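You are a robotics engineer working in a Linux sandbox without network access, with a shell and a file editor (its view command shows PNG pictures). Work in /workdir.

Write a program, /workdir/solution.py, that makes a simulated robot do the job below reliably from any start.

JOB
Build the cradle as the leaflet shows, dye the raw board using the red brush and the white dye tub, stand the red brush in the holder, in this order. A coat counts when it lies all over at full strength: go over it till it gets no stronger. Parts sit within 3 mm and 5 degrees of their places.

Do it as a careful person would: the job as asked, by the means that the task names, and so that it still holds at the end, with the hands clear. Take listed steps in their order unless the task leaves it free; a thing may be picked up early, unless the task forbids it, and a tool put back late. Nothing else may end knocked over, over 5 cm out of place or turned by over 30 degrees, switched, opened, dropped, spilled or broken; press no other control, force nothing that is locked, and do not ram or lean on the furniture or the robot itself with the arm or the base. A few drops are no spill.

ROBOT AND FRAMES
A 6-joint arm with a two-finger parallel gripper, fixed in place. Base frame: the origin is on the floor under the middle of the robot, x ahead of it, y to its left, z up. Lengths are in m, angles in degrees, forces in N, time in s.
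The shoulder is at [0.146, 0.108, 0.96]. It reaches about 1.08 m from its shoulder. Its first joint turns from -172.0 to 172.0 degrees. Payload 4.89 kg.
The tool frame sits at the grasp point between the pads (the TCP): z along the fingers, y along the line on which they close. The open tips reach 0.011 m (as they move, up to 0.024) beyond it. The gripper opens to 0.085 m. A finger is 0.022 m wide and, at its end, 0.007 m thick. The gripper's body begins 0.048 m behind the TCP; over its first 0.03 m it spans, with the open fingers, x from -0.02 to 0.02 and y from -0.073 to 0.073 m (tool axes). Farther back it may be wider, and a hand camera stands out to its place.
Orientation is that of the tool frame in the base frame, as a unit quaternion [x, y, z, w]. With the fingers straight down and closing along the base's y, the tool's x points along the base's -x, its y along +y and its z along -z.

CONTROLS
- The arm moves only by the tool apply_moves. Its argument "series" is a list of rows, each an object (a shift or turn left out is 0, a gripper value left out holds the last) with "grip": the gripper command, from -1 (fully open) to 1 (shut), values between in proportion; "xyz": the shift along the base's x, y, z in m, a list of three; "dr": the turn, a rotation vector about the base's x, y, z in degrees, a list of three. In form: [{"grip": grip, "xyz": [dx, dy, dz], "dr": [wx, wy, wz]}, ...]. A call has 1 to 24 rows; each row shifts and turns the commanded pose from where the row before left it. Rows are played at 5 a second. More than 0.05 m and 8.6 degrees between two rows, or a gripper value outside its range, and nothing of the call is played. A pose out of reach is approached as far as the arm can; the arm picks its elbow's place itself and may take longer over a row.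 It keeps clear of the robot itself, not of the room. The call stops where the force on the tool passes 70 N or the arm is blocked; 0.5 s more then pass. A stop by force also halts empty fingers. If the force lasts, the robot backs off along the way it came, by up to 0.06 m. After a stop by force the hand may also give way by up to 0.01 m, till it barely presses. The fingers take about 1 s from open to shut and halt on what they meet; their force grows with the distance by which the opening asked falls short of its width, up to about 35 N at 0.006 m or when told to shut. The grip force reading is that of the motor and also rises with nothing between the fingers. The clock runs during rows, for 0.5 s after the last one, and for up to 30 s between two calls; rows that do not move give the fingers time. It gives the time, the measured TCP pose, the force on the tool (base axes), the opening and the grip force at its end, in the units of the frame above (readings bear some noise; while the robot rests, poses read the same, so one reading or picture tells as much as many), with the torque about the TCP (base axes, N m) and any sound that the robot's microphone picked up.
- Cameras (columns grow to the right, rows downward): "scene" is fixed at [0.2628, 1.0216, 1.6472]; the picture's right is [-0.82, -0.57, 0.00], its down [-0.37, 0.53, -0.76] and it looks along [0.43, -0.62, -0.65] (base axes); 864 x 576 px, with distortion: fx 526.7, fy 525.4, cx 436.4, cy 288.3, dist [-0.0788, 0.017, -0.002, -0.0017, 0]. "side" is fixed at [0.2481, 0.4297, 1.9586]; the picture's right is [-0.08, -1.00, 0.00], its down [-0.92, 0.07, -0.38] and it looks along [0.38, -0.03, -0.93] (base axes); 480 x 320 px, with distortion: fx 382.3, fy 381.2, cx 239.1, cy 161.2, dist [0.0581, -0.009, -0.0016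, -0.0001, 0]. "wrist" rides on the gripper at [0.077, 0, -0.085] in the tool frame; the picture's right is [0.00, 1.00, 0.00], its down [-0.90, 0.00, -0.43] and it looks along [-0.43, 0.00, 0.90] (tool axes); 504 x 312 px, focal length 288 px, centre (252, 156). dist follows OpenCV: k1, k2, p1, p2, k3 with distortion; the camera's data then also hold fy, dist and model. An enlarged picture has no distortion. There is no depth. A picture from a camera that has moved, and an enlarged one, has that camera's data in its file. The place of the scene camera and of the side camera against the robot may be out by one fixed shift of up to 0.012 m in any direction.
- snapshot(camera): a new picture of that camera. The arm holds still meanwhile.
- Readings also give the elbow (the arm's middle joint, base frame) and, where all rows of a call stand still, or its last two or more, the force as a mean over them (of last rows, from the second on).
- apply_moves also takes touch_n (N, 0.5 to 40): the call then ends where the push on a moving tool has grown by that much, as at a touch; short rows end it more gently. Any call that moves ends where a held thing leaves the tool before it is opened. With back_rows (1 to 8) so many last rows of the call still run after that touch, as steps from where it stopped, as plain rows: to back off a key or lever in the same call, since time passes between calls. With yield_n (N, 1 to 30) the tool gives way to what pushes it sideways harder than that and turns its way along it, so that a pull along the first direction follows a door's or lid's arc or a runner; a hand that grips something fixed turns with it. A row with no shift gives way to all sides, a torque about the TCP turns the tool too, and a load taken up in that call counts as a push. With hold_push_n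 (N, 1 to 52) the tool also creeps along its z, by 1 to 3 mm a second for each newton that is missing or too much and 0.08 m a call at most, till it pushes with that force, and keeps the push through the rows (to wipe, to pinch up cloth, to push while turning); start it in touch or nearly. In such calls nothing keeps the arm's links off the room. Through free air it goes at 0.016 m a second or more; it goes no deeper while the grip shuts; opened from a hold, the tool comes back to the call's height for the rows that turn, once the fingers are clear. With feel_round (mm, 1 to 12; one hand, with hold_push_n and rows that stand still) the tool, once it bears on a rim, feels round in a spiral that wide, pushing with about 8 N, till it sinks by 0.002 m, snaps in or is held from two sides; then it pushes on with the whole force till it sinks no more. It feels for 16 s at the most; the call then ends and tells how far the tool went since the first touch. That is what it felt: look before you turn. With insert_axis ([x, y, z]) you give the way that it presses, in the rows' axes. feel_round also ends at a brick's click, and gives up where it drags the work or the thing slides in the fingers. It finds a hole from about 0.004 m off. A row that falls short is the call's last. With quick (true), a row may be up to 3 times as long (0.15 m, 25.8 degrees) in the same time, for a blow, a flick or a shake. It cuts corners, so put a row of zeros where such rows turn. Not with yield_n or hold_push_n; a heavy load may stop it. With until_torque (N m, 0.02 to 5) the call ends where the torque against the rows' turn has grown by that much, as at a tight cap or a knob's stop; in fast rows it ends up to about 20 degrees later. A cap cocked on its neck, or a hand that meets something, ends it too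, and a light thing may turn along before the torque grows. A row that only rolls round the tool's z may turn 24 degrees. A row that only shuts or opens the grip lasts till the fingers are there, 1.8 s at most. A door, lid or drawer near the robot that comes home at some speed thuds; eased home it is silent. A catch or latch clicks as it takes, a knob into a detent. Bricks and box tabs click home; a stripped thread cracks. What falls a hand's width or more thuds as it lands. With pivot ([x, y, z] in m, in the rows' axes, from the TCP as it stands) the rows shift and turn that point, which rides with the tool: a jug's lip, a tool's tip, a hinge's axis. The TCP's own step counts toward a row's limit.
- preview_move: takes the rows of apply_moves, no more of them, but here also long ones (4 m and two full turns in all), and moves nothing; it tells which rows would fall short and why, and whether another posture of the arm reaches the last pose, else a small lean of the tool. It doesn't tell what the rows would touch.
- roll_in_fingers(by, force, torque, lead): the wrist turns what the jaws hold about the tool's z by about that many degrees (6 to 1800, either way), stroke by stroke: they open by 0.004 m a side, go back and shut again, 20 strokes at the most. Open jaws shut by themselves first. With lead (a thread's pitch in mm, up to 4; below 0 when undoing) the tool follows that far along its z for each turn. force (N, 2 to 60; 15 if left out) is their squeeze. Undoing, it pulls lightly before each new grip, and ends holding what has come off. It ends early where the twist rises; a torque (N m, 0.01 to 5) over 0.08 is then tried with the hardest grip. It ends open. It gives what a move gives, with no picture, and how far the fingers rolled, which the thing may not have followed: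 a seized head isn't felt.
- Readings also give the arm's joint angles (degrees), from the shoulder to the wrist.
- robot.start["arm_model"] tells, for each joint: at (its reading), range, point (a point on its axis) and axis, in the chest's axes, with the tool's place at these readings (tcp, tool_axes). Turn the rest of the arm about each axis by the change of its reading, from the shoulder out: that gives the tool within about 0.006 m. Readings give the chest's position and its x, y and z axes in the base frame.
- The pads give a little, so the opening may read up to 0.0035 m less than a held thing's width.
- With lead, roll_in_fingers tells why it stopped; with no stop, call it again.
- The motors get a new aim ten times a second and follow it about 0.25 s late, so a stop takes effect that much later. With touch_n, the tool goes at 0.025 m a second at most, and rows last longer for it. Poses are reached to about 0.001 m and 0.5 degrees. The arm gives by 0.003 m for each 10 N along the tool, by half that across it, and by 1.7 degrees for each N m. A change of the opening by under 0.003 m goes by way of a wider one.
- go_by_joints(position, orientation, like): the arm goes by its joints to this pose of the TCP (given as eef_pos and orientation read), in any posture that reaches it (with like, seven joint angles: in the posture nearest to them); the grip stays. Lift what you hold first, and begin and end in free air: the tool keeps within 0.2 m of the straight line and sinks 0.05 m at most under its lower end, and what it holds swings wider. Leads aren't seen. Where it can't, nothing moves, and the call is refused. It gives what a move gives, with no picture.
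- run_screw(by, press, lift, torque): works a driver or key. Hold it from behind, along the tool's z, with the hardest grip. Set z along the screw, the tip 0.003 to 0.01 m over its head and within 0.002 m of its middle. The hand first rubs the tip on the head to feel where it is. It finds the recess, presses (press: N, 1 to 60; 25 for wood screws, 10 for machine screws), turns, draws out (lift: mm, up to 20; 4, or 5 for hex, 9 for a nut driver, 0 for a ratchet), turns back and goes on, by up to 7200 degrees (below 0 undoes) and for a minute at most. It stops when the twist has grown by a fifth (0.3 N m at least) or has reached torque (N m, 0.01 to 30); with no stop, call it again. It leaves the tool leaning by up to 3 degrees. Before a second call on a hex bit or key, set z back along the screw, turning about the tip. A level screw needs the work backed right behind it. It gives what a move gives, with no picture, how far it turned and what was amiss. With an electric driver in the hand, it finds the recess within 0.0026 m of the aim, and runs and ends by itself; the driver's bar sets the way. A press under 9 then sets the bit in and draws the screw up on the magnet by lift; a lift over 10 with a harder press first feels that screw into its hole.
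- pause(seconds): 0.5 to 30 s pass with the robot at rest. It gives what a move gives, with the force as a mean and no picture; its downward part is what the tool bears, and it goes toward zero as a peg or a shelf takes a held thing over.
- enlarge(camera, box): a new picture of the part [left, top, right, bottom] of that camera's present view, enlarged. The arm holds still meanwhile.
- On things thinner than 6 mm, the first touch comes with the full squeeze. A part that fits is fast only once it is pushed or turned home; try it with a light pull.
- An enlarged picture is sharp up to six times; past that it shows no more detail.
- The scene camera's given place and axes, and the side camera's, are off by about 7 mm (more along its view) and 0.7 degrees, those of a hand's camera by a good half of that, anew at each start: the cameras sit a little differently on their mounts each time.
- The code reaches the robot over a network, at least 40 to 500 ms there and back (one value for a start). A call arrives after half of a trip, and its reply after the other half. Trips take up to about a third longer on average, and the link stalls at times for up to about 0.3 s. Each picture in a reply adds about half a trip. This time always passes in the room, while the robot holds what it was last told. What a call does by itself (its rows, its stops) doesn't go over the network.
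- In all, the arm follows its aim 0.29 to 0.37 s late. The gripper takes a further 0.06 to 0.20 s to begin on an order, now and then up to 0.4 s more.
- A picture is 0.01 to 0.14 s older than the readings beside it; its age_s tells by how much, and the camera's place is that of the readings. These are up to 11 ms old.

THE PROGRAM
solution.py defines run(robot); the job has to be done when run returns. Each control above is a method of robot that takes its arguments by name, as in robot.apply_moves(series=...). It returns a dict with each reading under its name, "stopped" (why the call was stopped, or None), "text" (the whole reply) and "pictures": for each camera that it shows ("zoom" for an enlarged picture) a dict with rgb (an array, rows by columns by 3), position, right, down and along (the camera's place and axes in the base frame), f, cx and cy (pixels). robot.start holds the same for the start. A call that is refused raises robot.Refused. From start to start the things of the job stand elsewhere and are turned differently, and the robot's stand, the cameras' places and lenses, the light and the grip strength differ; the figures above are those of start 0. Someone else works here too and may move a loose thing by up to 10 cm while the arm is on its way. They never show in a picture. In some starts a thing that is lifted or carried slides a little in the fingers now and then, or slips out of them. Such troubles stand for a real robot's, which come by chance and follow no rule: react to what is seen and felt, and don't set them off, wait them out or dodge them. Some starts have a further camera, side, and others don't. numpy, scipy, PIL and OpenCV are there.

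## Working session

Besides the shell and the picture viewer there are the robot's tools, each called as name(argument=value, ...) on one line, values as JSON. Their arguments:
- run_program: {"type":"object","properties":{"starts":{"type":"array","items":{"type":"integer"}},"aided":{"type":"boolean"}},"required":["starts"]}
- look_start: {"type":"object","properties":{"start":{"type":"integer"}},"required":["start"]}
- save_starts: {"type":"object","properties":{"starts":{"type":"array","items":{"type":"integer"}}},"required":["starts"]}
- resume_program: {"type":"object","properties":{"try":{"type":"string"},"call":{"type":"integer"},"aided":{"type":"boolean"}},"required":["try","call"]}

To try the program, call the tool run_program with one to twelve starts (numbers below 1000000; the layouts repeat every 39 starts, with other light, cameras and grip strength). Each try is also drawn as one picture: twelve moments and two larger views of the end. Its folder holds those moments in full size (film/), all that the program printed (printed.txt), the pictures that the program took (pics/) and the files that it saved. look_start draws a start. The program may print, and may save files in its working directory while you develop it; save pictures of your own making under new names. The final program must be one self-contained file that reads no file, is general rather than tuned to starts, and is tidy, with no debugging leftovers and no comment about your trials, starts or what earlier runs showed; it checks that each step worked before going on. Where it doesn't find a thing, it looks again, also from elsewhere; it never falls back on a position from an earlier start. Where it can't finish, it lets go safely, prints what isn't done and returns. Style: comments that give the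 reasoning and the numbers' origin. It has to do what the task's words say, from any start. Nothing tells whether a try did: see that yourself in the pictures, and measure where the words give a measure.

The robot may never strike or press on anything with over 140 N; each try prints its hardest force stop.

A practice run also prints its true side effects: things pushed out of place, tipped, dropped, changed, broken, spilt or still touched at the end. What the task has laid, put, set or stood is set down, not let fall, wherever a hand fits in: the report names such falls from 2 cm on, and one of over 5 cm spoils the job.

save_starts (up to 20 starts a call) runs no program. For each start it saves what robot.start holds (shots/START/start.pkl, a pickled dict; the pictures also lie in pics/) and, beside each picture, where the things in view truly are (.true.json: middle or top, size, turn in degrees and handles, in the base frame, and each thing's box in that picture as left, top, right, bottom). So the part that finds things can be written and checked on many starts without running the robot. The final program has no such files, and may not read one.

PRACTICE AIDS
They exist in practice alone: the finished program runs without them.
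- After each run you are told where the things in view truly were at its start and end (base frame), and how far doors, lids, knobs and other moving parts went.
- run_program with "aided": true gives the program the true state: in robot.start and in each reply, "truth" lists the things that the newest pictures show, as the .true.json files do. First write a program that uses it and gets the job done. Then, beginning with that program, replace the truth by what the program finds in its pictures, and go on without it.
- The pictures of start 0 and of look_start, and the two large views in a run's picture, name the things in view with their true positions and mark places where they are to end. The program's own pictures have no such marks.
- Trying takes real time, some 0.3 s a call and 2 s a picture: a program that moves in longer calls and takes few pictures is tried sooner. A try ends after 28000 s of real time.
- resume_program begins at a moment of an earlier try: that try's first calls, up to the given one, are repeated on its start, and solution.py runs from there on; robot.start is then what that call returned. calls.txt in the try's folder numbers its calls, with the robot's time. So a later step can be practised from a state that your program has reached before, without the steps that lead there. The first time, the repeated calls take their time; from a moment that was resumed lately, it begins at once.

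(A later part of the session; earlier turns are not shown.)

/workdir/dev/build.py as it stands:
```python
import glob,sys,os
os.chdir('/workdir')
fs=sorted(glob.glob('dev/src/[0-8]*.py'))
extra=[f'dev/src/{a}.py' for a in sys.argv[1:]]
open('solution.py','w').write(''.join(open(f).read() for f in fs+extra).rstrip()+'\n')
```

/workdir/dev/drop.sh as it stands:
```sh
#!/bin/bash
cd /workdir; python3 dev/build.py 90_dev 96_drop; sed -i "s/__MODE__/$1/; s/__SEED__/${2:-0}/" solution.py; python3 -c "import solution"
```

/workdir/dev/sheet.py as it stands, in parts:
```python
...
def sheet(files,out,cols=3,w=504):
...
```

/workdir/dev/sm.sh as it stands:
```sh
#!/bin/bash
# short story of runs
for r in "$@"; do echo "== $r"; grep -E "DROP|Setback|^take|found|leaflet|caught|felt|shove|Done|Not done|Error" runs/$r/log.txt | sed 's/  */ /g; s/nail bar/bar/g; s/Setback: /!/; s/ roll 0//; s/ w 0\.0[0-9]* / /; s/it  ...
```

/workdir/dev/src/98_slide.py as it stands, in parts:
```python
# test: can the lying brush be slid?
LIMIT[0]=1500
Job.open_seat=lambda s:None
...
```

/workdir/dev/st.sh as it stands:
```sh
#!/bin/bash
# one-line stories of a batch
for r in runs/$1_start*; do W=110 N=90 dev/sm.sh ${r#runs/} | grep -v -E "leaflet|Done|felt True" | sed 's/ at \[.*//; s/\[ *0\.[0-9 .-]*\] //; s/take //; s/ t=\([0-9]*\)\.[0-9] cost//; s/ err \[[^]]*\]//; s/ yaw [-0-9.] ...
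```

run_program(starts=[1065,1068,1077,1081,1083], aided=true)

```text
start 1065: the program ran to its end; ended at 201 s after 92 calls; force stops 0; side effects: none; picture: runs/069_start1065/film.png
truly, at the start (base frame, m): notched bearer middle [0.754, 0.478, 0.812], turned -97.0 degrees; short nail bar middle [0.747, -0.188, 0.818], turned 10.0 degrees; notched bearer middle [0.815, 0.481, 0.812], turned -87.0 degrees; short nail bar middle [0.846, -0.145, 0.818], turned -142.0 degrees; raw board middle [0.78, 0.075, 0.808], turned -69.0 degrees; red brush middle [0.928, -0.115, 0.886], turned -90.0 degrees; white dye tub middle [0.768, 0.265, 0.828], turned 169.0 degrees; holder top [0.928, -0.115, 0.804], turned -90.0 degrees
truly, at the end (base frame, m): notched bearer middle [0.947, 0.189, 0.821], turned -90.0 degrees; short nail bar middle [0.747, -0.188, 0.818], turned 10.0 degrees; notched bearer middle [0.863, 0.19, 0.821], turned -90.0 degrees; short nail bar middle [0.846, -0.145, 0.818], turned -142.0 degrees; raw board middle [0.78, 0.075, 0.808], turned -69.0 degrees; red brush middle [0.928, -0.115, 0.886], turned -90.0 degrees; white dye tub middle [0.768, 0.265, 0.828], turned 169.0 degrees; holder top [0.928, -0.115, 0.804], turned -90.0 degrees
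Done: cradle built, board dyed, brush in its holder. | setbacks 0

start 1068: the program ran to its end; ended at 194 s after 95 calls; force stops 0; side effects: none; picture: runs/069_start1068/film.png
truly, at the start (base frame, m): notched bearer middle [0.705, 0.511, 0.812], turned -86.0 degrees; short nail bar middle [0.718, -0.114, 0.818], turned 2.0 degrees; notched bearer middle [0.759, 0.477, 0.812], turned -88.0 degrees; short nail bar middle [0.809, -0.138, 0.818], turned -177.0 degrees; raw board middle [0.702, 0.216, 0.808], turned -84.0 degrees; red brush middle [0.878, -0.115, 0.886], turned -90.0 degrees; white dye tub middle [0.9, -0.013, 0.828], turned -2.0 degrees; holder top [0.878, -0.115, 0.804], turned -90.0 degrees
truly, at the end (base frame, m): notched bearer middle [0.897, 0.19, 0.821], turned -90.0 degrees; short nail bar middle [0.718, -0.114, 0.818], turned 2.0 degrees; notched bearer middle [0.813, 0.19, 0.821], turned -90.0 degrees; short nail bar middle [0.809, -0.138, 0.818], turned -177.0 degrees; raw board middle [0.702, 0.216, 0.808], turned -84.0 degrees; red brush middle [0.878, -0.115, 0.886], turned -90.0 degrees; white dye tub middle [0.9, -0.013, 0.828], turned -2.0 degrees; holder top [0.878, -0.115, 0.804], turned -90.0 degrees
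Done: cradle built, board dyed, brush in its holder. | setbacks 0

start 1077: the program ran to its end; ended at 217 s after 104 calls; force stops 0; side effects: none; picture: runs/069_start1077/film.png
truly, at the start (base frame, m): notched bearer middle [0.702, 0.495, 0.812], turned -98.0 degrees; short nail bar middle [0.709, -0.04, 0.818], turned -14.0 degrees; notched bearer middle [0.774, 0.487, 0.812], turned -95.0 degrees; short nail bar middle [0.797, -0.036, 0.818], turned 169.0 degrees; raw board middle [0.709, 0.226, 0.808], turned -91.0 degrees; red brush middle [0.878, -0.115, 0.886], turned -90.0 degrees; white dye tub middle [0.81, -0.2, 0.828], turned 10.0 degrees; holder top [0.878, -0.115, 0.804], turned -90.0 degrees
truly, at the end (base frame, m): notched bearer middle [0.813, 0.189, 0.821], turned -90.0 degrees; short nail bar middle [0.709, -0.04, 0.818], turned -14.0 degrees; notched bearer middle [0.897, 0.189, 0.821], turned -90.0 degrees; short nail bar middle [0.797, -0.036, 0.818], turned 169.0 degrees; raw board middle [0.709, 0.226, 0.808], turned -91.0 degrees; red brush middle [0.878, -0.115, 0.886], turned -90.0 degrees; white dye tub middle [0.81, -0.2, 0.828], turned 10.0 degrees; holder top [0.878, -0.115, 0.804], turned -90.0 degrees
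Done: cradle built, board dyed, brush in its holder. | setbacks 1

start 1081: the program ran to its end; ended at 167 s after 93 calls; force stops 0; side effects: none; picture: runs/069_start1081/film.png
truly, at the start (base frame, m): notched bearer middle [0.653, 0.501, 0.812], turned -90.0 degrees; short nail bar middle [0.647, -0.068, 0.818], turned 4.0 degrees; notched bearer middle [0.713, 0.521, 0.812], turned -88.0 degrees; short nail bar middle [0.717, -0.074, 0.818], turned -4.0 degrees; raw board middle [0.68, 0.164, 0.808], turned -89.0 degrees; red brush middle [0.828, -0.115, 0.886], turned -90.0 degrees; white dye tub middle [0.839, -0.015, 0.828], turned -32.0 degrees; holder top [0.828, -0.115, 0.804], turned -90.0 degrees
truly, at the end (base frame, m): notched bearer middle [0.847, 0.19, 0.821], turned -90.0 degrees; short nail bar middle [0.647, -0.068, 0.818], turned 4.0 degrees; notched bearer middle [0.763, 0.19, 0.821], turned -90.0 degrees; short nail bar middle [0.717, -0.074, 0.818], turned -4.0 degrees; raw board middle [0.68, 0.164, 0.808], turned -89.0 degrees; red brush middle [0.828, -0.115, 0.886], turned -90.0 degrees; white dye tub middle [0.839, -0.015, 0.828], turned -32.0 degrees; holder top [0.828, -0.115, 0.804], turned -90.0 degrees
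Done: cradle built, board dyed, brush in its holder. | setbacks 0

start 1083: the program ran to its end; ended at 243 s after 117 calls; force stops 0; side effects: none; picture: runs/069_start1083/film.png
truly, at the start (base frame, m): notched bearer middle [0.69, 0.431, 0.812], turned -101.0 degrees; short nail bar middle [0.7, -0.2, 0.818], turned -172.0 degrees; notched bearer middle [0.774, 0.423, 0.812], turned -83.0 degrees; short nail bar middle [0.786, -0.164, 0.818], turned -177.0 degrees; raw board middle [0.715, 0.134, 0.808], turned -81.0 degrees; red brush middle [0.878, -0.165, 0.886], turned -90.0 degrees; white dye tub middle [0.894, -0.063, 0.828], turned 90.0 degrees; holder top [0.878, -0.165, 0.804], turned -90.0 degrees
truly, at the end (base frame, m): notched bearer middle [0.897, 0.14, 0.821], turned -90.0 degrees; short nail bar middle [0.7, -0.2, 0.818], turned -172.0 degrees; notched bearer middle [0.813, 0.14, 0.821], turned -90.0 degrees; short nail bar middle [0.786, -0.164, 0.818], turned -177.0 degrees; raw board middle [0.715, 0.134, 0.808], turned -81.0 degrees; red brush middle [0.878, -0.165, 0.886], turned -90.0 degrees; white dye tub middle [0.894, -0.063, 0.828], turned 90.0 degrees; holder top [0.878, -0.165, 0.804], turned -90.0 degrees
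Done: cradle built, board dyed, brush in its holder. | setbacks 1
```

```bash
cd /workdir && cp dev/solution_067.py solution.py; for s in 1065 1068 1077 1081 1083; do echo == $s; grep -E "bearer|Setback" runs/069_start$s/log.txt | cut -c1-120 | head -20; done
```

```text
== 1065
   bearer [287.6 151.9   0. ] -96.8 err [-0.7  0.4 -0.1] yaw 0.2 
   bearer [291.1  90.    0. ] -87.4 err [ 0.1  0.7 -0.1] yaw -0.4 
take bearer t=40.2 cost 0.8 roll 0 w 0.024 at [ 6.  0. 29.] z [ 0.05  0.42 -0.91]
   sight #8/1 q0.93 bearer err [-0.3  0.9 -0.1] yaw 0.3
   sight #9/1 q0.86 bearer err [-0.3  0.7 -0.1] yaw 0.4
   hold #10 q0.95 moved [-0.2 -0.6 -0.1] [ 0.   0.  -0.3] bearer err [-0.8  1.5 -0.5] yaw 0.3
   hold #11 q0.98 moved [0.1 0.5 0.2] [-0.   0.1  0. ] bearer err [-0.2  0.6  0.4] yaw 0.0
   sight #12/1 q0.93 bearer err [ 0.1  1.2 -0.1] yaw 0.1
take bearer t=112.6 cost 1.0 roll 0 w 0.024 at [ 4.  0. 29.] z [-0.01  0.26 -0.97]
   sight #13/1 q0.87 bearer err [ 0.   0.8 -0.1] yaw -0.5
   sight #14/1 q0.84 bearer err [ 0.5  0.5 -0.1] yaw -0.5
   hold #15 q0.95 moved [ 0.9 -0.   0.5] [ 0.   0.6 -0.1] bearer err [-0.2 -1.1  0.5] yaw -0.4
   hold #16 q0.95 moved [-0.1 -0.1  0. ] [ 0.  -0.3 -0. ] bearer err [ 0.3 -0.7 -0.2] yaw 0.0 tilt 0/1
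   sight #17/1 q0.94 bearer err [ 0.1  0.7 -0.1] yaw -0.3
== 1068
   bearer [320.3 150.3   0. ] -86.4 err [-1.7 -0.4 -0.7] yaw -0.4 
   bearer [286.2  97.    0. ] -88.2 err [-2.4 -0.5 -0.7] yaw -0.2 
take bearer t=37.7 cost 0.8 roll 0 w 0.024 at [-0.  0. 27.] z [ 0. -0. -1.]
   sight #8/1 q0.90 bearer err [-0.9 -0.1 -0.7] yaw -0.5
   sight #9/1 q0.76 bearer err [-0.7 -0.8 -0.7] yaw -0.5
   hold #10 q0.90 moved [ 0.1 -1.3 -0.3] [-0.   0.2  0.1] bearer err [-1.1 -0.2 -0.3] yaw 0.4
   hold #11 q0.97 moved [ 0.   0.4 -0. ] [-0.  -0.1  0. ] bearer err [-0.6 -0.  -0.9] yaw 0.0
   sight #12/1 q0.93 bearer err [-1.4  0.8 -0.7] yaw -0.2
take bearer t=119.4 cost 0.5 roll 0 w 0.024 at [-0.  0. 27.] z [ 0. -0. -1.]
   sight #13/1 q0.86 bearer err [-1.3 -0.3 -0.7] yaw -0.2
   sight #14/1 q0.78 bearer err [-1.3 -0.  -0.7] yaw -0.3
   hold #15 q0.97 moved [-0.1 -1.   0.1] [-0.   0.3  0.1] bearer err [-0.7  0.2 -0.1] yaw 0.0
   hold #16 q0.95 moved [ 0.1  0.1 -0.3] [-0.  -0.2  0.1] bearer err [-0.7  0.4 -0.5] yaw -0.0
   sight #17/1 q0.93 bearer err [-1.7  0.1 -0.7] yaw 0.0
== 1077
   bearer [305.1 153.9   0. ] -97.7 err [-1.3 -0.8 -0.5] yaw 0.3 
   bearer [296.8  81.7   0. ] -94.7 err [-1.1 -1.3 -0.5] yaw 0.3 
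take bearer t=36.4 cost 0.5 roll 0 w 0.024 at [-1.  0. 28.] z [-0.01 -0.09 -1.  ]
   sight #8/1 q0.88 bearer err [-0.9 -0.6 -0.5] yaw 0.3
   sight #9/1 q0.31 bearer NONE bearer err [-72.9   7.4  -0.5] yaw -2.7
Setback: the bearer is not where it was
find_again bearer [0.701 0.494 0.799] # 10
   sight #12/3 q0.90 bearer err [-1.3 -1.2 -0.5] yaw 0.4
   found q0.91 [0.737 0.58  0.799] bearer err [-1.1 -1.6 -0.5] yaw -0.1
take bearer t=75.0 cost 2.1 roll 0 w 0.024 at [ 4.  0. 29.] z [ 0.02  0.26 -0.97]
   sight #13/1 q0.90 bearer err [-1.2 -0.9 -0.5] yaw 0.4
   sight #14/1 q0.82 bearer err [-0.9 -1.3 -0.5] yaw 0.3
   hold #15 q0.76 moved [ 1.1 -0.7 -0.6] [-0.  -0.6 -0.1] bearer err [-1.3 -2.6 -1.8] yaw -0.6
   hold #16 q0.80 moved [ 0.1  0.3 -0. ] [ 0.  -0.   0.1] bearer err [-0.8 -2.5 -1.1] yaw -0.3
   sight #17/1 q0.67 bearer err [-0.6 -0.7 -0.5] yaw -0.2
take bearer t=146.3 cost 0.5 roll 0 w 0.024 at [-1.  0. 28.] z [ 0.01  0.09 -1.  ]
   sight #18/1 q0.88 bearer err [-1.3 -1.6 -0.5] yaw -0.0
   sight #19/1 q0.89 bearer err [-1.  -1.1 -0.5] yaw -0.1
   hold #20 q0.93 moved [-0.7  0.5  0.2] [-0.  -0.4  0. ] bearer err [-1.2 -1.9  0.3] yaw 0.0
   hold #21 q0.97 moved [-0.3  0.4  0.2] [-0.   0.9 -0.1] bearer err [-1.1 -2.   0.2] yaw -0.3 tilt 1/1
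== 1081
   bearer [311.1 152.    0. ] -90.1 err [-1.  -0.3 -0.3] yaw -0.1 
   bearer [331.3  92.1   0. ] -87.8 err [-1.1 -0.1 -0.3] yaw 0.2 
take bearer t=35.1 cost 0.5 roll 0 w 0.024 at [-0.  0. 27.] z [-0. -0. -1.]
   sight #8/1 q0.88 bearer err [-0.5  0.1 -0.3] yaw -0.1
   sight #9/1 q0.70 bearer err [-0.3  0.1 -0.3] yaw -0.2
   hold #10 q0.96 moved [-0.1 -0.5  0.3] [-0.   0.3  0.1] bearer err [-0.4 -0.2  0.1] yaw -0.1
   hold #11 q0.98 moved [-0.1  0.1 -0.4] [-0. -0. -0.] bearer err [-0.6 -0.1 -0.9] yaw 0.4
   sight #12/1 q0.96 bearer err [-1.  -0.6 -0.3] yaw -0.1
take bearer t=97.8 cost 2.2 roll 5 w 0.024 at [-0.  0. 27.] z [ 0. -0. -1.]
   sight #13/1 q0.88 bearer err [-0.5  0.  -0.3] yaw 0.2
   sight #14/1 q0.77 bearer err [-0.5  0.2 -0.3] yaw 0.2
   hold #15 q0.93 moved [-0.1 -0.6 -0.3] [ 0.  -0.  -0.1] bearer err [-0.1  0.2 -1.4] yaw -0.2 tilt 5/5
   hold #16 q0.97 moved [0.1 0.4 0.6] [-0.   0.2 -0.1] bearer err [ 0.   0.1 -1.2] yaw 0.2 tilt 0/1
   sight #17/1 q0.95 bearer err [-0.8 -0.2 -0.3] yaw 0.2
== 1083
   bearer [290.8 165.8   0. ] -101.3 err [ 0.  -1.  -0.4] yaw -0.3 
   bearer [282.5  81.9   0. ] -83.4 err [-0.  -1.4 -0.4] yaw -0.4 
take bearer t=36.4 cost 0.7 roll 0 w 0.024 at [ 5.  0. 29.] z [ 0.07  0.34 -0.94]
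   sight #8/1 q0.91 bearer err [ 0.6 -0.9 -0.4] yaw -0.3
   sight #9/1 q0.89 bearer err [ 0.2 -0.9 -0.4] yaw -0.3
   hold #10 q0.91 moved [-0.3  1.   1.5] [ 0.   0.9 -0.2] bearer err [ 0.2 -1.4  0.9] yaw -0.0
   hold #11 q0.90 moved [ 0.  -0.1  0. ] [ 0.   0.  -0.2] bearer err [ 1.  -1.5  0.9] yaw -0.3 tilt 0/1
   sight #12/1 q0.69 bearer err [ 0.4 -0.4 -0.4] yaw 0.2
take bearer t=117.3 cost 1.9 roll 0 w 0.024 at [-36.   0.  29.] z [ 0.04 -0.34 -0.94]
   sight #13/1 q0.87 bearer err [ 0.5 -1.5 -0.4] yaw -0.4
   sight #14/1 q0.82 bearer err [ 0.2 -0.3 -0.4] yaw -0.4
Setback: the fingers met something on the way down to the bearer
find_again bearer [0.774 0.422 0.8  ] # 15
   found q0.87 [0.747 0.468 0.8  ] bearer err [ 0.4 -1.  -0.4] yaw -0.1
take bearer t=166.0 cost 0.7 roll 0 w 0.024 at [-5.  0. 29.] z [ 0.03 -0.34 -0.94]
   sight #18/1 q0.91 bearer err [ 0.8 -0.6 -0.4] yaw -0.2
   sight #19/1 q0.82 bearer err [ 0.5  0.3 -0.4] yaw -0.2
   hold #20 q0.94 moved [-0.2  0.2  1. ] [-0.  -1.1 -0.2] bearer err [ 0.6 -0.4  0.2] yaw -0.3
   hold #21 q0.93 moved [-0.1 -0.  -0.1] [-0.1 -0.  -0.2] bearer err [ 0.3 -0.2  1. ] yaw -0.3 tilt 0/1
   sight #22/1 q0.95 bearer err [ 0.8 -1.1 -0.4] yaw 0.1
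```

```bash
cd /workdir && cat > dev/t57.py <<'EOF'
import sys,glob,cv2; sys.path.insert(0,'dev'); import lg
items=[]
for a in sys.argv[3:]:
    run,lo,hi=a.split(':')
    P=sorted(glob.glob(f'runs/{run}/pics/*wrist.png'),key=lambda p:int(p.split('/')[-1].split('_')[0]))
    items+=[(f"{run[-4:]} {i} {P[i].split('/')[-1][:3]}",cv2.imread(P[i])) for i in range(int(lo),int(hi))]
lg.sheet(items,int(sys.argv[1]),int(sys.argv[2]))
EOF
python3 dev/t57.py 5 300 067_start1068:9:24 067_start1065:9:24
```

```text
(no output)
```

View /workdir/dev/s.png

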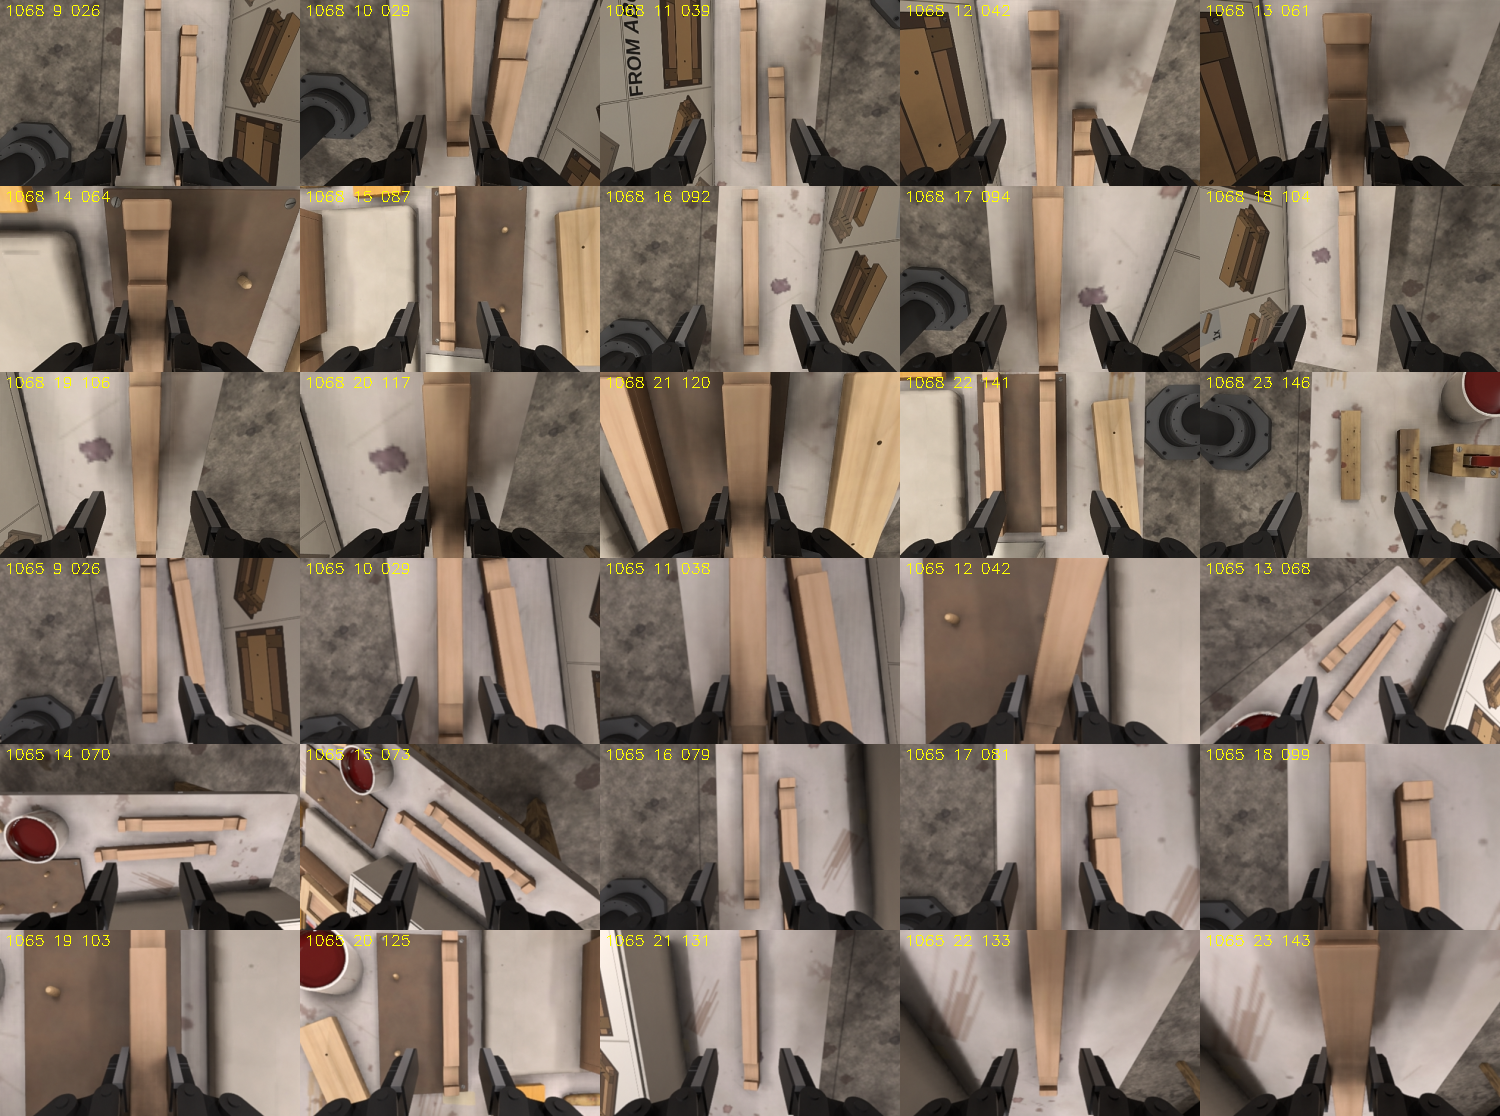

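```bash
cd /workdir && dev/drop.sh "dict(most=3,part=0.2,brush=0.3,quick=1)" 7; sed -i 's/^LIMIT\[0\]=1500/LIMIT[0]=2000/' solution.py
```

```text
(no output)
```

run_program(starts=[78,80,81,82,84,86,87,88,89,114,115,116], aided=true)

```text
start 78: the program ran to its end; ended at 805 s after 452 calls; force stops 0; side effects: none; picture: runs/070_start78/film.png
truly, at the start (base frame, m): notched bearer middle [0.573, 0.597, 0.812], turned 92.0 degrees; short nail bar middle [0.613, 0.009, 0.818], turned 0.0 degrees; notched bearer middle [0.67, 0.578, 0.812], turned -86.0 degrees; short nail bar middle [0.667, 0.042, 0.818], turned 1.0 degrees; raw board middle [0.615, 0.274, 0.808], turned -95.0 degrees; red brush middle [0.778, -0.015, 0.886], turned -90.0 degrees; white dye tub middle [0.777, 0.097, 0.828], turned -91.0 degrees; holder top [0.778, -0.015, 0.804], turned -90.0 degrees
truly, at the end (base frame, m): notched bearer middle [0.797, 0.29, 0.821], turned 90.0 degrees; short nail bar middle [0.755, 0.385, 0.838], turned -90.0 degrees; notched bearer middle [0.713, 0.29, 0.821], turned -90.0 degrees; short nail bar middle [0.754, 0.195, 0.838], turned -90.0 degrees; raw board middle [0.756, 0.289, 0.864], turned -90.0 degrees; red brush middle [0.778, -0.015, 0.886], turned -90.0 degrees; white dye tub middle [0.777, 0.097, 0.828], turned -91.0 degrees; holder top [0.778, -0.015, 0.804], turned -90.0 degrees
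Done: cradle built, board dyed, brush in its holder. | setbacks 2

start 80: the program ran to its end; ended at 855 s after 496 calls; force stops 0; side effects: none; picture: runs/070_start80/film.png
truly, at the start (base frame, m): notched bearer middle [0.71, 0.55, 0.812], turned -89.0 degrees; short nail bar middle [0.705, -0.006, 0.818], turned 163.0 degrees; notched bearer middle [0.768, 0.525, 0.812], turned -85.0 degrees; short nail bar middle [0.789, -0.176, 0.818], turned 107.0 degrees; raw board middle [0.708, 0.244, 0.808], turned -88.0 degrees; red brush middle [0.878, -0.065, 0.886], turned -90.0 degrees; white dye tub middle [0.841, 0.027, 0.828], turned 40.0 degrees; holder top [0.878, -0.065, 0.804], turned -90.0 degrees
truly, at the end (base frame, m): notched bearer middle [0.897, 0.24, 0.821], turned -90.0 degrees; short nail bar middle [0.854, 0.334, 0.838], turned -90.0 degrees; notched bearer middle [0.813, 0.24, 0.821], turned -90.0 degrees; short nail bar middle [0.854, 0.145, 0.838], turned -90.0 degrees; raw board middle [0.855, 0.24, 0.864], turned -90.0 degrees; red brush middle [0.877, -0.061, 0.886], turned -90.0 degrees; white dye tub middle [0.841, 0.027, 0.828], turned 40.0 degrees; holder top [0.878, -0.065, 0.804], turned -90.0 degrees
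Done: cradle built, board dyed, brush in its holder. | setbacks 5

start 81: the program ran to its end; ended at 891 s after 437 calls; force stops 0; side effects: none; picture: runs/070_start81/film.png
truly, at the start (base frame, m): notched bearer middle [0.593, 0.53, 0.812], turned -96.0 degrees; short nail bar middle [0.619, -0.135, 0.818], turned -6.0 degrees; notched bearer middle [0.664, 0.59, 0.812], turned 87.0 degrees; short nail bar middle [0.706, -0.164, 0.818], turned 172.0 degrees; raw board middle [0.631, 0.241, 0.808], turned -92.0 degrees; red brush middle [0.778, -0.065, 0.886], turned -90.0 degrees; white dye tub middle [0.699, 0.027, 0.828], turned 144.0 degrees
truly, at the end (base frame, m): notched bearer middle [0.713, 0.24, 0.821], turned -90.0 degrees; short nail bar middle [0.754, 0.145, 0.838], turned -90.0 degrees; notched bearer middle [0.797, 0.24, 0.821], turned 90.0 degrees; short nail bar middle [0.755, 0.335, 0.838], turned -90.0 degrees; raw board middle [0.755, 0.241, 0.864], turned -90.0 degrees; red brush middle [0.777, -0.066, 0.886], turned -90.0 degrees; white dye tub middle [0.7, 0.027, 0.828], turned 144.0 degrees
Done: cradle built, board dyed, brush in its holder. | setbacks 3

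start 82: the program ran to its end; ended at 1236 s after 623 calls; force stops 0; side effects: none; picture: runs/070_start82/film.png
truly, at the start (base frame, m): notched bearer middle [0.761, 0.546, 0.812], turned -93.0 degrees; short nail bar middle [0.78, -0.042, 0.818], turned -54.0 degrees; notched bearer middle [0.827, 0.491, 0.812], turned -90.0 degrees; short nail bar middle [0.897, -0.022, 0.818], turned -169.0 degrees; raw board middle [0.78, 0.221, 0.808], turned -80.0 degrees; red brush middle [0.928, -0.115, 0.886], turned -90.0 degrees; white dye tub middle [0.902, -0.235, 0.828], turned -78.0 degrees; holder top [0.928, -0.115, 0.804], turned -90.0 degrees
truly, at the end (base frame, m): notched bearer middle [0.947, 0.189, 0.821], turned -90.0 degrees; short nail bar middle [0.905, 0.284, 0.838], turned -90.0 degrees; notched bearer middle [0.863, 0.19, 0.821], turned -90.0 degrees; short nail bar middle [0.905, 0.095, 0.838], turned -90.0 degrees; raw board middle [0.905, 0.19, 0.864], turned -90.0 degrees; red brush middle [0.927, -0.116, 0.886], turned 90.0 degrees; white dye tub middle [0.902, -0.235, 0.828], turned -78.0 degrees; holder top [0.928, -0.115, 0.804], turned -90.0 degrees
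Done: cradle built, board dyed, brush in its holder. | setbacks 3

start 84: the program ran to its end; ended at 1178 s after 608 calls; force stops 0; side effects: none; picture: runs/070_start84/film.png
truly, at the start (base frame, m): notched bearer middle [0.602, 0.459, 0.812], turned -88.0 degrees; short nail bar middle [0.766, -0.074, 0.818], turned -7.0 degrees; notched bearer middle [0.657, 0.448, 0.812], turned -91.0 degrees; short nail bar middle [0.627, -0.128, 0.818], turned 78.0 degrees; raw board middle [0.612, 0.165, 0.808], turned 84.0 degrees; red brush middle [0.778, -0.165, 0.886], turned -90.0 degrees; white dye tub middle [0.789, -0.271, 0.828], turned 77.0 degrees; holder top [0.778, -0.165, 0.804], turned -90.0 degrees
truly, at the end (base frame, m): notched bearer middle [0.797, 0.14, 0.821], turned -90.0 degrees; short nail bar middle [0.755, 0.235, 0.838], turned -90.0 degrees; notched bearer middle [0.713, 0.14, 0.821], turned -90.0 degrees; short nail bar middle [0.755, 0.045, 0.838], turned -90.0 degrees; raw board middle [0.755, 0.14, 0.864], turned 90.0 degrees; red brush middle [0.778, -0.165, 0.886], turned -91.0 degrees; white dye tub middle [0.789, -0.271, 0.828], turned 77.0 degrees; holder top [0.778, -0.165, 0.804], turned -90.0 degrees
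Done: cradle built, board dyed, brush in its holder. | setbacks 3

start 86: the program ran to its end; ended at 877 s after 468 calls; force stops 0; side effects: none; picture: runs/070_start86/film.png
truly, at the start (base frame, m): notched bearer middle [0.647, 0.383, 0.812], turned -92.0 degrees; short nail bar middle [0.694, -0.258, 0.818], turned 6.0 degrees; notched bearer middle [0.709, 0.481, 0.812], turned -95.0 degrees; short nail bar middle [0.682, -0.099, 0.818], turned 17.0 degrees; raw board middle [0.67, 0.124, 0.808], turned 93.0 degrees; red brush middle [0.828, -0.165, 0.886], turned -90.0 degrees; white dye tub middle [0.835, -0.065, 0.828], turned 82.0 degrees; holder top [0.828, -0.165, 0.804], turned -90.0 degrees
truly, at the end (base frame, m): notched bearer middle [0.847, 0.139, 0.821], turned -90.0 degrees; short nail bar middle [0.805, 0.234, 0.838], turned -90.0 degrees; notched bearer middle [0.763, 0.14, 0.821], turned 90.0 degrees; short nail bar middle [0.805, 0.045, 0.838], turned -90.0 degrees; raw board middle [0.804, 0.14, 0.864], turned 90.0 degrees; red brush middle [0.827, -0.165, 0.886], turned -89.0 degrees; white dye tub middle [0.835, -0.065, 0.828], turned 82.0 degrees; holder top [0.828, -0.165, 0.804], turned -90.0 degrees
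Done: cradle built, board dyed, brush in its holder. | setbacks 5

start 87: the program ran to its end; ended at 820 s after 475 calls; force stops 0; side effects: none; picture: runs/070_start87/film.png
truly, at the start (base frame, m): notched bearer middle [0.66, 0.572, 0.812], turned -91.0 degrees; short nail bar middle [0.653, -0.024, 0.818], turned 177.0 degrees; notched bearer middle [0.709, 0.555, 0.812], turned -89.0 degrees; short nail bar middle [0.731, 0.024, 0.818], turned -14.0 degrees; raw board middle [0.646, 0.216, 0.808], turned -90.0 degrees; red brush middle [0.828, -0.065, 0.886], turned -90.0 degrees; white dye tub middle [0.841, 0.051, 0.828], turned -77.0 degrees; holder top [0.828, -0.065, 0.804], turned -90.0 degrees
truly, at the end (base frame, m): notched bearer middle [0.847, 0.24, 0.821], turned -90.0 degrees; short nail bar middle [0.804, 0.334, 0.838], turned -90.0 degrees; notched bearer middle [0.763, 0.24, 0.821], turned -90.0 degrees; short nail bar middle [0.805, 0.144, 0.838], turned -90.0 degrees; raw board middle [0.805, 0.24, 0.864], turned -90.0 degrees; red brush middle [0.827, -0.065, 0.886], turned 90.0 degrees; white dye tub middle [0.841, 0.051, 0.828], turned -77.0 degrees; holder top [0.828, -0.065, 0.804], turned -90.0 degrees
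Done: cradle built, board dyed, brush in its holder. | setbacks 2

start 88: the program ran to its end; ended at 954 s after 478 calls; force stops 0; side effects: none; picture: runs/070_start88/film.png
truly, at the start (base frame, m): notched bearer middle [0.693, 0.364, 0.812], turned -96.0 degrees; short nail bar middle [0.733, -0.15, 0.818], turned -5.0 degrees; notched bearer middle [0.757, 0.459, 0.812], turned -86.0 degrees; short nail bar middle [0.794, -0.286, 0.818], turned 176.0 degrees; raw board middle [0.729, 0.104, 0.808], turned -91.0 degrees; red brush middle [0.878, -0.165, 0.886], turned -90.0 degrees; white dye tub middle [0.881, -0.058, 0.828], turned -77.0 degrees; holder top [0.878, -0.165, 0.804], turned -90.0 degrees
truly, at the end (base frame, m): notched bearer middle [0.897, 0.14, 0.821], turned -90.0 degrees; short nail bar middle [0.856, 0.234, 0.838], turned -90.0 degrees; notched bearer middle [0.813, 0.14, 0.821], turned -90.0 degrees; short nail bar middle [0.855, 0.045, 0.838], turned -90.0 degrees; raw board middle [0.855, 0.14, 0.864], turned -90.0 degrees; red brush middle [0.879, -0.165, 0.886], turned 89.0 degrees; white dye tub middle [0.881, -0.058, 0.828], turned -77.0 degrees; holder top [0.878, -0.165, 0.804], turned -90.0 degrees
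Done: cradle built, board dyed, brush in its holder. | setbacks 3

start 89: the program ran to its end; ended at 963 s after 526 calls; force stops 0; side effects: none; picture: runs/070_start89/film.png
truly, at the start (base frame, m): notched bearer middle [0.706, 0.603, 0.812], turned -92.0 degrees; short nail bar middle [0.833, -0.112, 0.818], turned 47.0 degrees; notched bearer middle [0.776, 0.616, 0.812], turned -85.0 degrees; short nail bar middle [0.747, 0.05, 0.818], turned -62.0 degrees; raw board middle [0.716, 0.276, 0.808], turned -91.0 degrees; red brush middle [0.878, -0.015, 0.886], turned -90.0 degrees; white dye tub middle [0.894, 0.086, 0.828], turned -93.0 degrees; holder top [0.878, -0.015, 0.804], turned -90.0 degrees
truly, at the end (base frame, m): notched bearer middle [0.897, 0.29, 0.821], turned -90.0 degrees; short nail bar middle [0.855, 0.385, 0.838], turned -90.0 degrees; notched bearer middle [0.813, 0.29, 0.821], turned -90.0 degrees; short nail bar middle [0.855, 0.195, 0.838], turned -90.0 degrees; raw board middle [0.857, 0.289, 0.864], turned -89.0 degrees; red brush middle [0.878, -0.015, 0.886], turned 90.0 degrees; white dye tub middle [0.894, 0.086, 0.828], turned -93.0 degrees; holder top [0.878, -0.015, 0.804], turned -90.0 degrees
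Done: cradle built, board dyed, brush in its holder. | setbacks 3

start 114: the program ran to its end; ended at 1008 s after 507 calls; force stops 0; side effects: none; picture: runs/070_start114/film.png
truly, at the start (base frame, m): notched bearer middle [0.641, 0.501, 0.812], turned -93.0 degrees; short nail bar middle [0.663, -0.026, 0.818], turned 179.0 degrees; notched bearer middle [0.7, 0.489, 0.812], turned -89.0 degrees; short nail bar middle [0.72, -0.194, 0.818], turned 88.0 degrees; raw board middle [0.657, 0.196, 0.808], turned -92.0 degrees; red brush middle [0.828, -0.115, 0.886], turned -90.0 degrees; white dye tub middle [0.791, -0.009, 0.828], turned 160.0 degrees; holder top [0.828, -0.115, 0.804], turned -90.0 degrees
truly, at the end (base frame, m): notched bearer middle [0.763, 0.19, 0.821], turned -90.0 degrees; short nail bar middle [0.804, 0.285, 0.838], turned -90.0 degrees; notched bearer middle [0.847, 0.19, 0.821], turned -90.0 degrees; short nail bar middle [0.804, 0.095, 0.838], turned -90.0 degrees; raw board middle [0.805, 0.191, 0.864], turned -90.0 degrees; red brush middle [0.827, -0.114, 0.886], turned -89.0 degrees; white dye tub middle [0.791, -0.009, 0.828], turned 160.0 degrees
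Done: cradle built, board dyed, brush in its holder. | setbacks 6

start 115: the program ran to its end; ended at 1012 s after 573 calls; force stops 0; side effects: none; picture: runs/070_start115/film.png
truly, at the start (base frame, m): notched bearer middle [0.759, 0.415, 0.812], turned -94.0 degrees; short nail bar middle [0.758, -0.076, 0.818], turned 176.0 degrees; notched bearer middle [0.812, 0.488, 0.812], turned -89.0 degrees; short nail bar middle [0.87, -0.203, 0.818], turned 82.0 degrees; raw board middle [0.764, 0.15, 0.808], turned -81.0 degrees; red brush middle [0.928, -0.115, 0.886], turned -90.0 degrees; white dye tub middle [0.902, -0.029, 0.828], turned -58.0 degrees; holder top [0.928, -0.115, 0.804], turned -90.0 degrees
truly, at the end (base frame, m): notched bearer middle [0.947, 0.19, 0.821], turned -90.0 degrees; short nail bar middle [0.905, 0.285, 0.838], turned -90.0 degrees; notched bearer middle [0.863, 0.19, 0.821], turned -90.0 degrees; short nail bar middle [0.906, 0.095, 0.838], turned -90.0 degrees; raw board middle [0.906, 0.19, 0.864], turned -90.0 degrees; red brush middle [0.929, -0.115, 0.886], turned -90.0 degrees; white dye tub middle [0.902, -0.03, 0.828], turned -58.0 degrees; holder top [0.928, -0.115, 0.804], turned -90.0 degrees
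Done: cradle built, board dyed, brush in its holder. | setbacks 5

start 116: the program ran to its end; ended at 893 s after 443 calls; force stops 0; side effects: none; picture: runs/070_start116/film.png
truly, at the start (base frame, m): notched bearer middle [0.755, 0.466, 0.812], turned -88.0 degrees; short nail bar middle [0.789, -0.063, 0.818], turned 165.0 degrees; notched bearer middle [0.807, 0.482, 0.812], turned -92.0 degrees; short nail bar middle [0.865, -0.18, 0.818], turned -178.0 degrees; raw board middle [0.763, 0.186, 0.808], turned -91.0 degrees; red brush middle [0.928, -0.115, 0.886], turned -90.0 degrees; white dye tub middle [0.937, -0.018, 0.828], turned -105.0 degrees; holder top [0.928, -0.115, 0.804], turned -90.0 degrees
truly, at the end (base frame, m): notched bearer middle [0.863, 0.19, 0.821], turned -90.0 degrees; short nail bar middle [0.905, 0.285, 0.838], turned -90.0 degrees; notched bearer middle [0.947, 0.19, 0.821], turned -90.0 degrees; short nail bar middle [0.905, 0.096, 0.838], turned -90.0 degrees; raw board middle [0.906, 0.19, 0.864], turned -90.0 degrees; red brush middle [0.928, -0.115, 0.886], turned -90.0 degrees; white dye tub middle [0.937, -0.018, 0.828], turned -105.0 degrees; holder top [0.928, -0.115, 0.804], turned -90.0 degrees
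Done: cradle built, board dyed, brush in its holder. | setbacks 3
```

```bash
cd /workdir && cp dev/solution_067.py solution.py; dev/st.sh 070 | cut -c1-600
```

```text
== 070_start114|B 0.6|DROP B [274. 103. 53.]|Fq0.82 B|B 0.6|B 0.6|b 3.3|!b lies otherwise|b 3.3|b 1.0|!slip|Fq0.86 b|b 0.9|DROP b [-388. 84. 46.]|Fq0.89 b|b 0.8|DROP b [-95. 114. 61.]|Fq0.34 b tilt 166/16|b 6.9|Fq0.91 b|b 5.1 roll 5|board 0.5|!slip|Fq0.73 board|board 0.5|R 0.3|
== 070_start115|B 0.8|!slip|Fq0.87 B|B 3.1|B 4.2 roll 5|b 4.1|b 1.0|!b is not where it was|Fq0.87 b|b 1.0|board 0.5|DROP board [-0. 28. 85.]|Fq0.92 board|board 3.7 roll -5|R 0.8|DROP R [-137. -4. 166.]| caught again 0.0121|!brush met something in tub|DROP R [-263. -9. 162.]| caught again 0.0121|!could not make out how R sits in fingers|Fq0.26 R tilt 93/94|Fq0.86 white dye tub|R 1.9|R 0.8|
== 070_start116|B 1.4|DROP B [ 6. 68. 53.]|Fq0.77 B|B 0.8|B 0.7|b 3.4|DROP b [70. 6. 63.]|Fq0.43 b|b 5.6|b 3.3|DROP b [125. 85. 61.]|Fq0.54 b tilt 20/22|b 4.9|b 0.7|board 0.5|R 0.3|
== 070_start78|B 0.8|B 1.3|b 4.3|b 0.8|board 0.5|R 0.2|DROP R [-84. -17. 175.]| caught again 0.0119|DROP R [-165. -18. 168.]|Fq0.27 R tilt 69/69|R 1.9|DROP R [-305. 4. 162.]|Fq0.72 R tilt 90/90|R 2.1|R 0.2|
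== 070_start80|B 0.5|B 0.9|DROP B [-0. 42. 43.]|Fq0.74 B|b 3.3|b 1.0|board 0.5|DROP board t 288.8|!slip|Fq0.35 board|board 2.2|!slip|Fq0.41 board|board 0.0|R 0.3|DROP R [-84. 89. 175.]|Fq0.67 R tilt 90/90|R 4.4|!slip|Fq0.64 R tilt 90/90|R 3.9|R 0.3|
== 070_start81|B 0.7|B 0.7|b 3.1|DROP b [-244. 94. 101.]|Fq0.82 b tilt 90/90|b 4.4|b 10.4|Fq0.95 b|b 0.7|board 0.5|!slip|Fq0.79 board|board 0.5|DROP board t 565.6|!slip|Fq0.78 board|board 1.4|R 0.3|DROP R [-51. 25. 175.]| caught again 0.0121|
== 070_start82|B 0.7|B 2.2 roll 5|b 3.1|b 0.7|board 0.5|R 0.2|!slip|Fq0.39 R tilt 62/62|R 2.1|R 0.2|DROP R [-30. -11. 173.]| caught again 0.0119|DROP R [-311. -1. 163.]|Fq0.40 R tilt 62/63|R 2.0|R 0.2|DROP R [-426. 2. 164.]|Fq0.34 R tilt 73/73|R 4.3 roll 15|R 0.3|
== 070_start84|B 0.7|B 4.8 roll 5|b 6.9|b 6.0|b 1.0|board 0.5|R 0.8|DROP R [-146. -4. 173.]|Fq0.73 R tilt 52/52|R 2.0|R 0.8|DROP R [-328. -26. 158.]|Fq0.70 R|R 0.8|DROP R [-411. -33. 162.]|Fq0.26 R tilt 59/60|R 1.7|R 0.8|
== 070_start86|B 0.5|DROP B [112. 97. 52.]|Fq0.82 B|B 0.5|!slip|Fq0.88 B|B 0.5|B 1.2|DROP B [ 1. 82. 43.]|Fq0.40 B tilt 119/119|!fingers had no room around B|Fq0.80 B tilt 90/90|B 11.2|Fq0.85 B|B 0.5|DROP B [-1. 41. 43.]|Fq0.78 B tilt 27/28|B 3.1|b 4.1|b 0.8|board 0.5|R 0.2|
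== 070_start87|B 2.0|B 3.5 roll 5|b 3.7|b 0.7|DROP b [-205. 88. 61.]|Fq0.89 b|b 0.7|DROP b [-95. 12. 56.]| caught again 0.0297|board 0.5|R 0.9|DROP R [-81. 31. 174.]|Fq0.32 R tilt 93/94|R 1.3|R 0.9|
== 070_start88|B 0.5|B 1.0|DROP B [202. 112. 43.]|Fq0.89 B|B 0.5|b 6.8|DROP b [ 7. 20. 62.]|Fq0.45 b|b 6.6|b 0.8|board 0.5|R 0.9|DROP R [-165. 48. 175.]|Fq0.34 R tilt 65/65|R 5.5|R 0.9|
== 070_start89|B 0.6|B 3.5 roll 5|b 3.1|DROP b [ 36. 150. 61.]|Fq0.39 b|b 4.5|b 2.3|board 0.5|R 0.2|DROP R [-83. 31. 172.]|Fq0.28 R tilt 105/105|R 2.4|DROP R [-109. 16. 192.]|Fq0.46 R tilt 90/90|R 2.1|R 0.3|
```

```bash
cd /workdir && python3 dev/build.py && cmp solution.py dev/solution_067.py && echo same && grep -n -E "open\(|pickle|import " solution.py
```

```text
same
8:import contextlib
9:import copy
10:import functools
11:import itertools
13:import cv2
14:import numpy as np
15:from scipy.spatial.transform import Rotation
```

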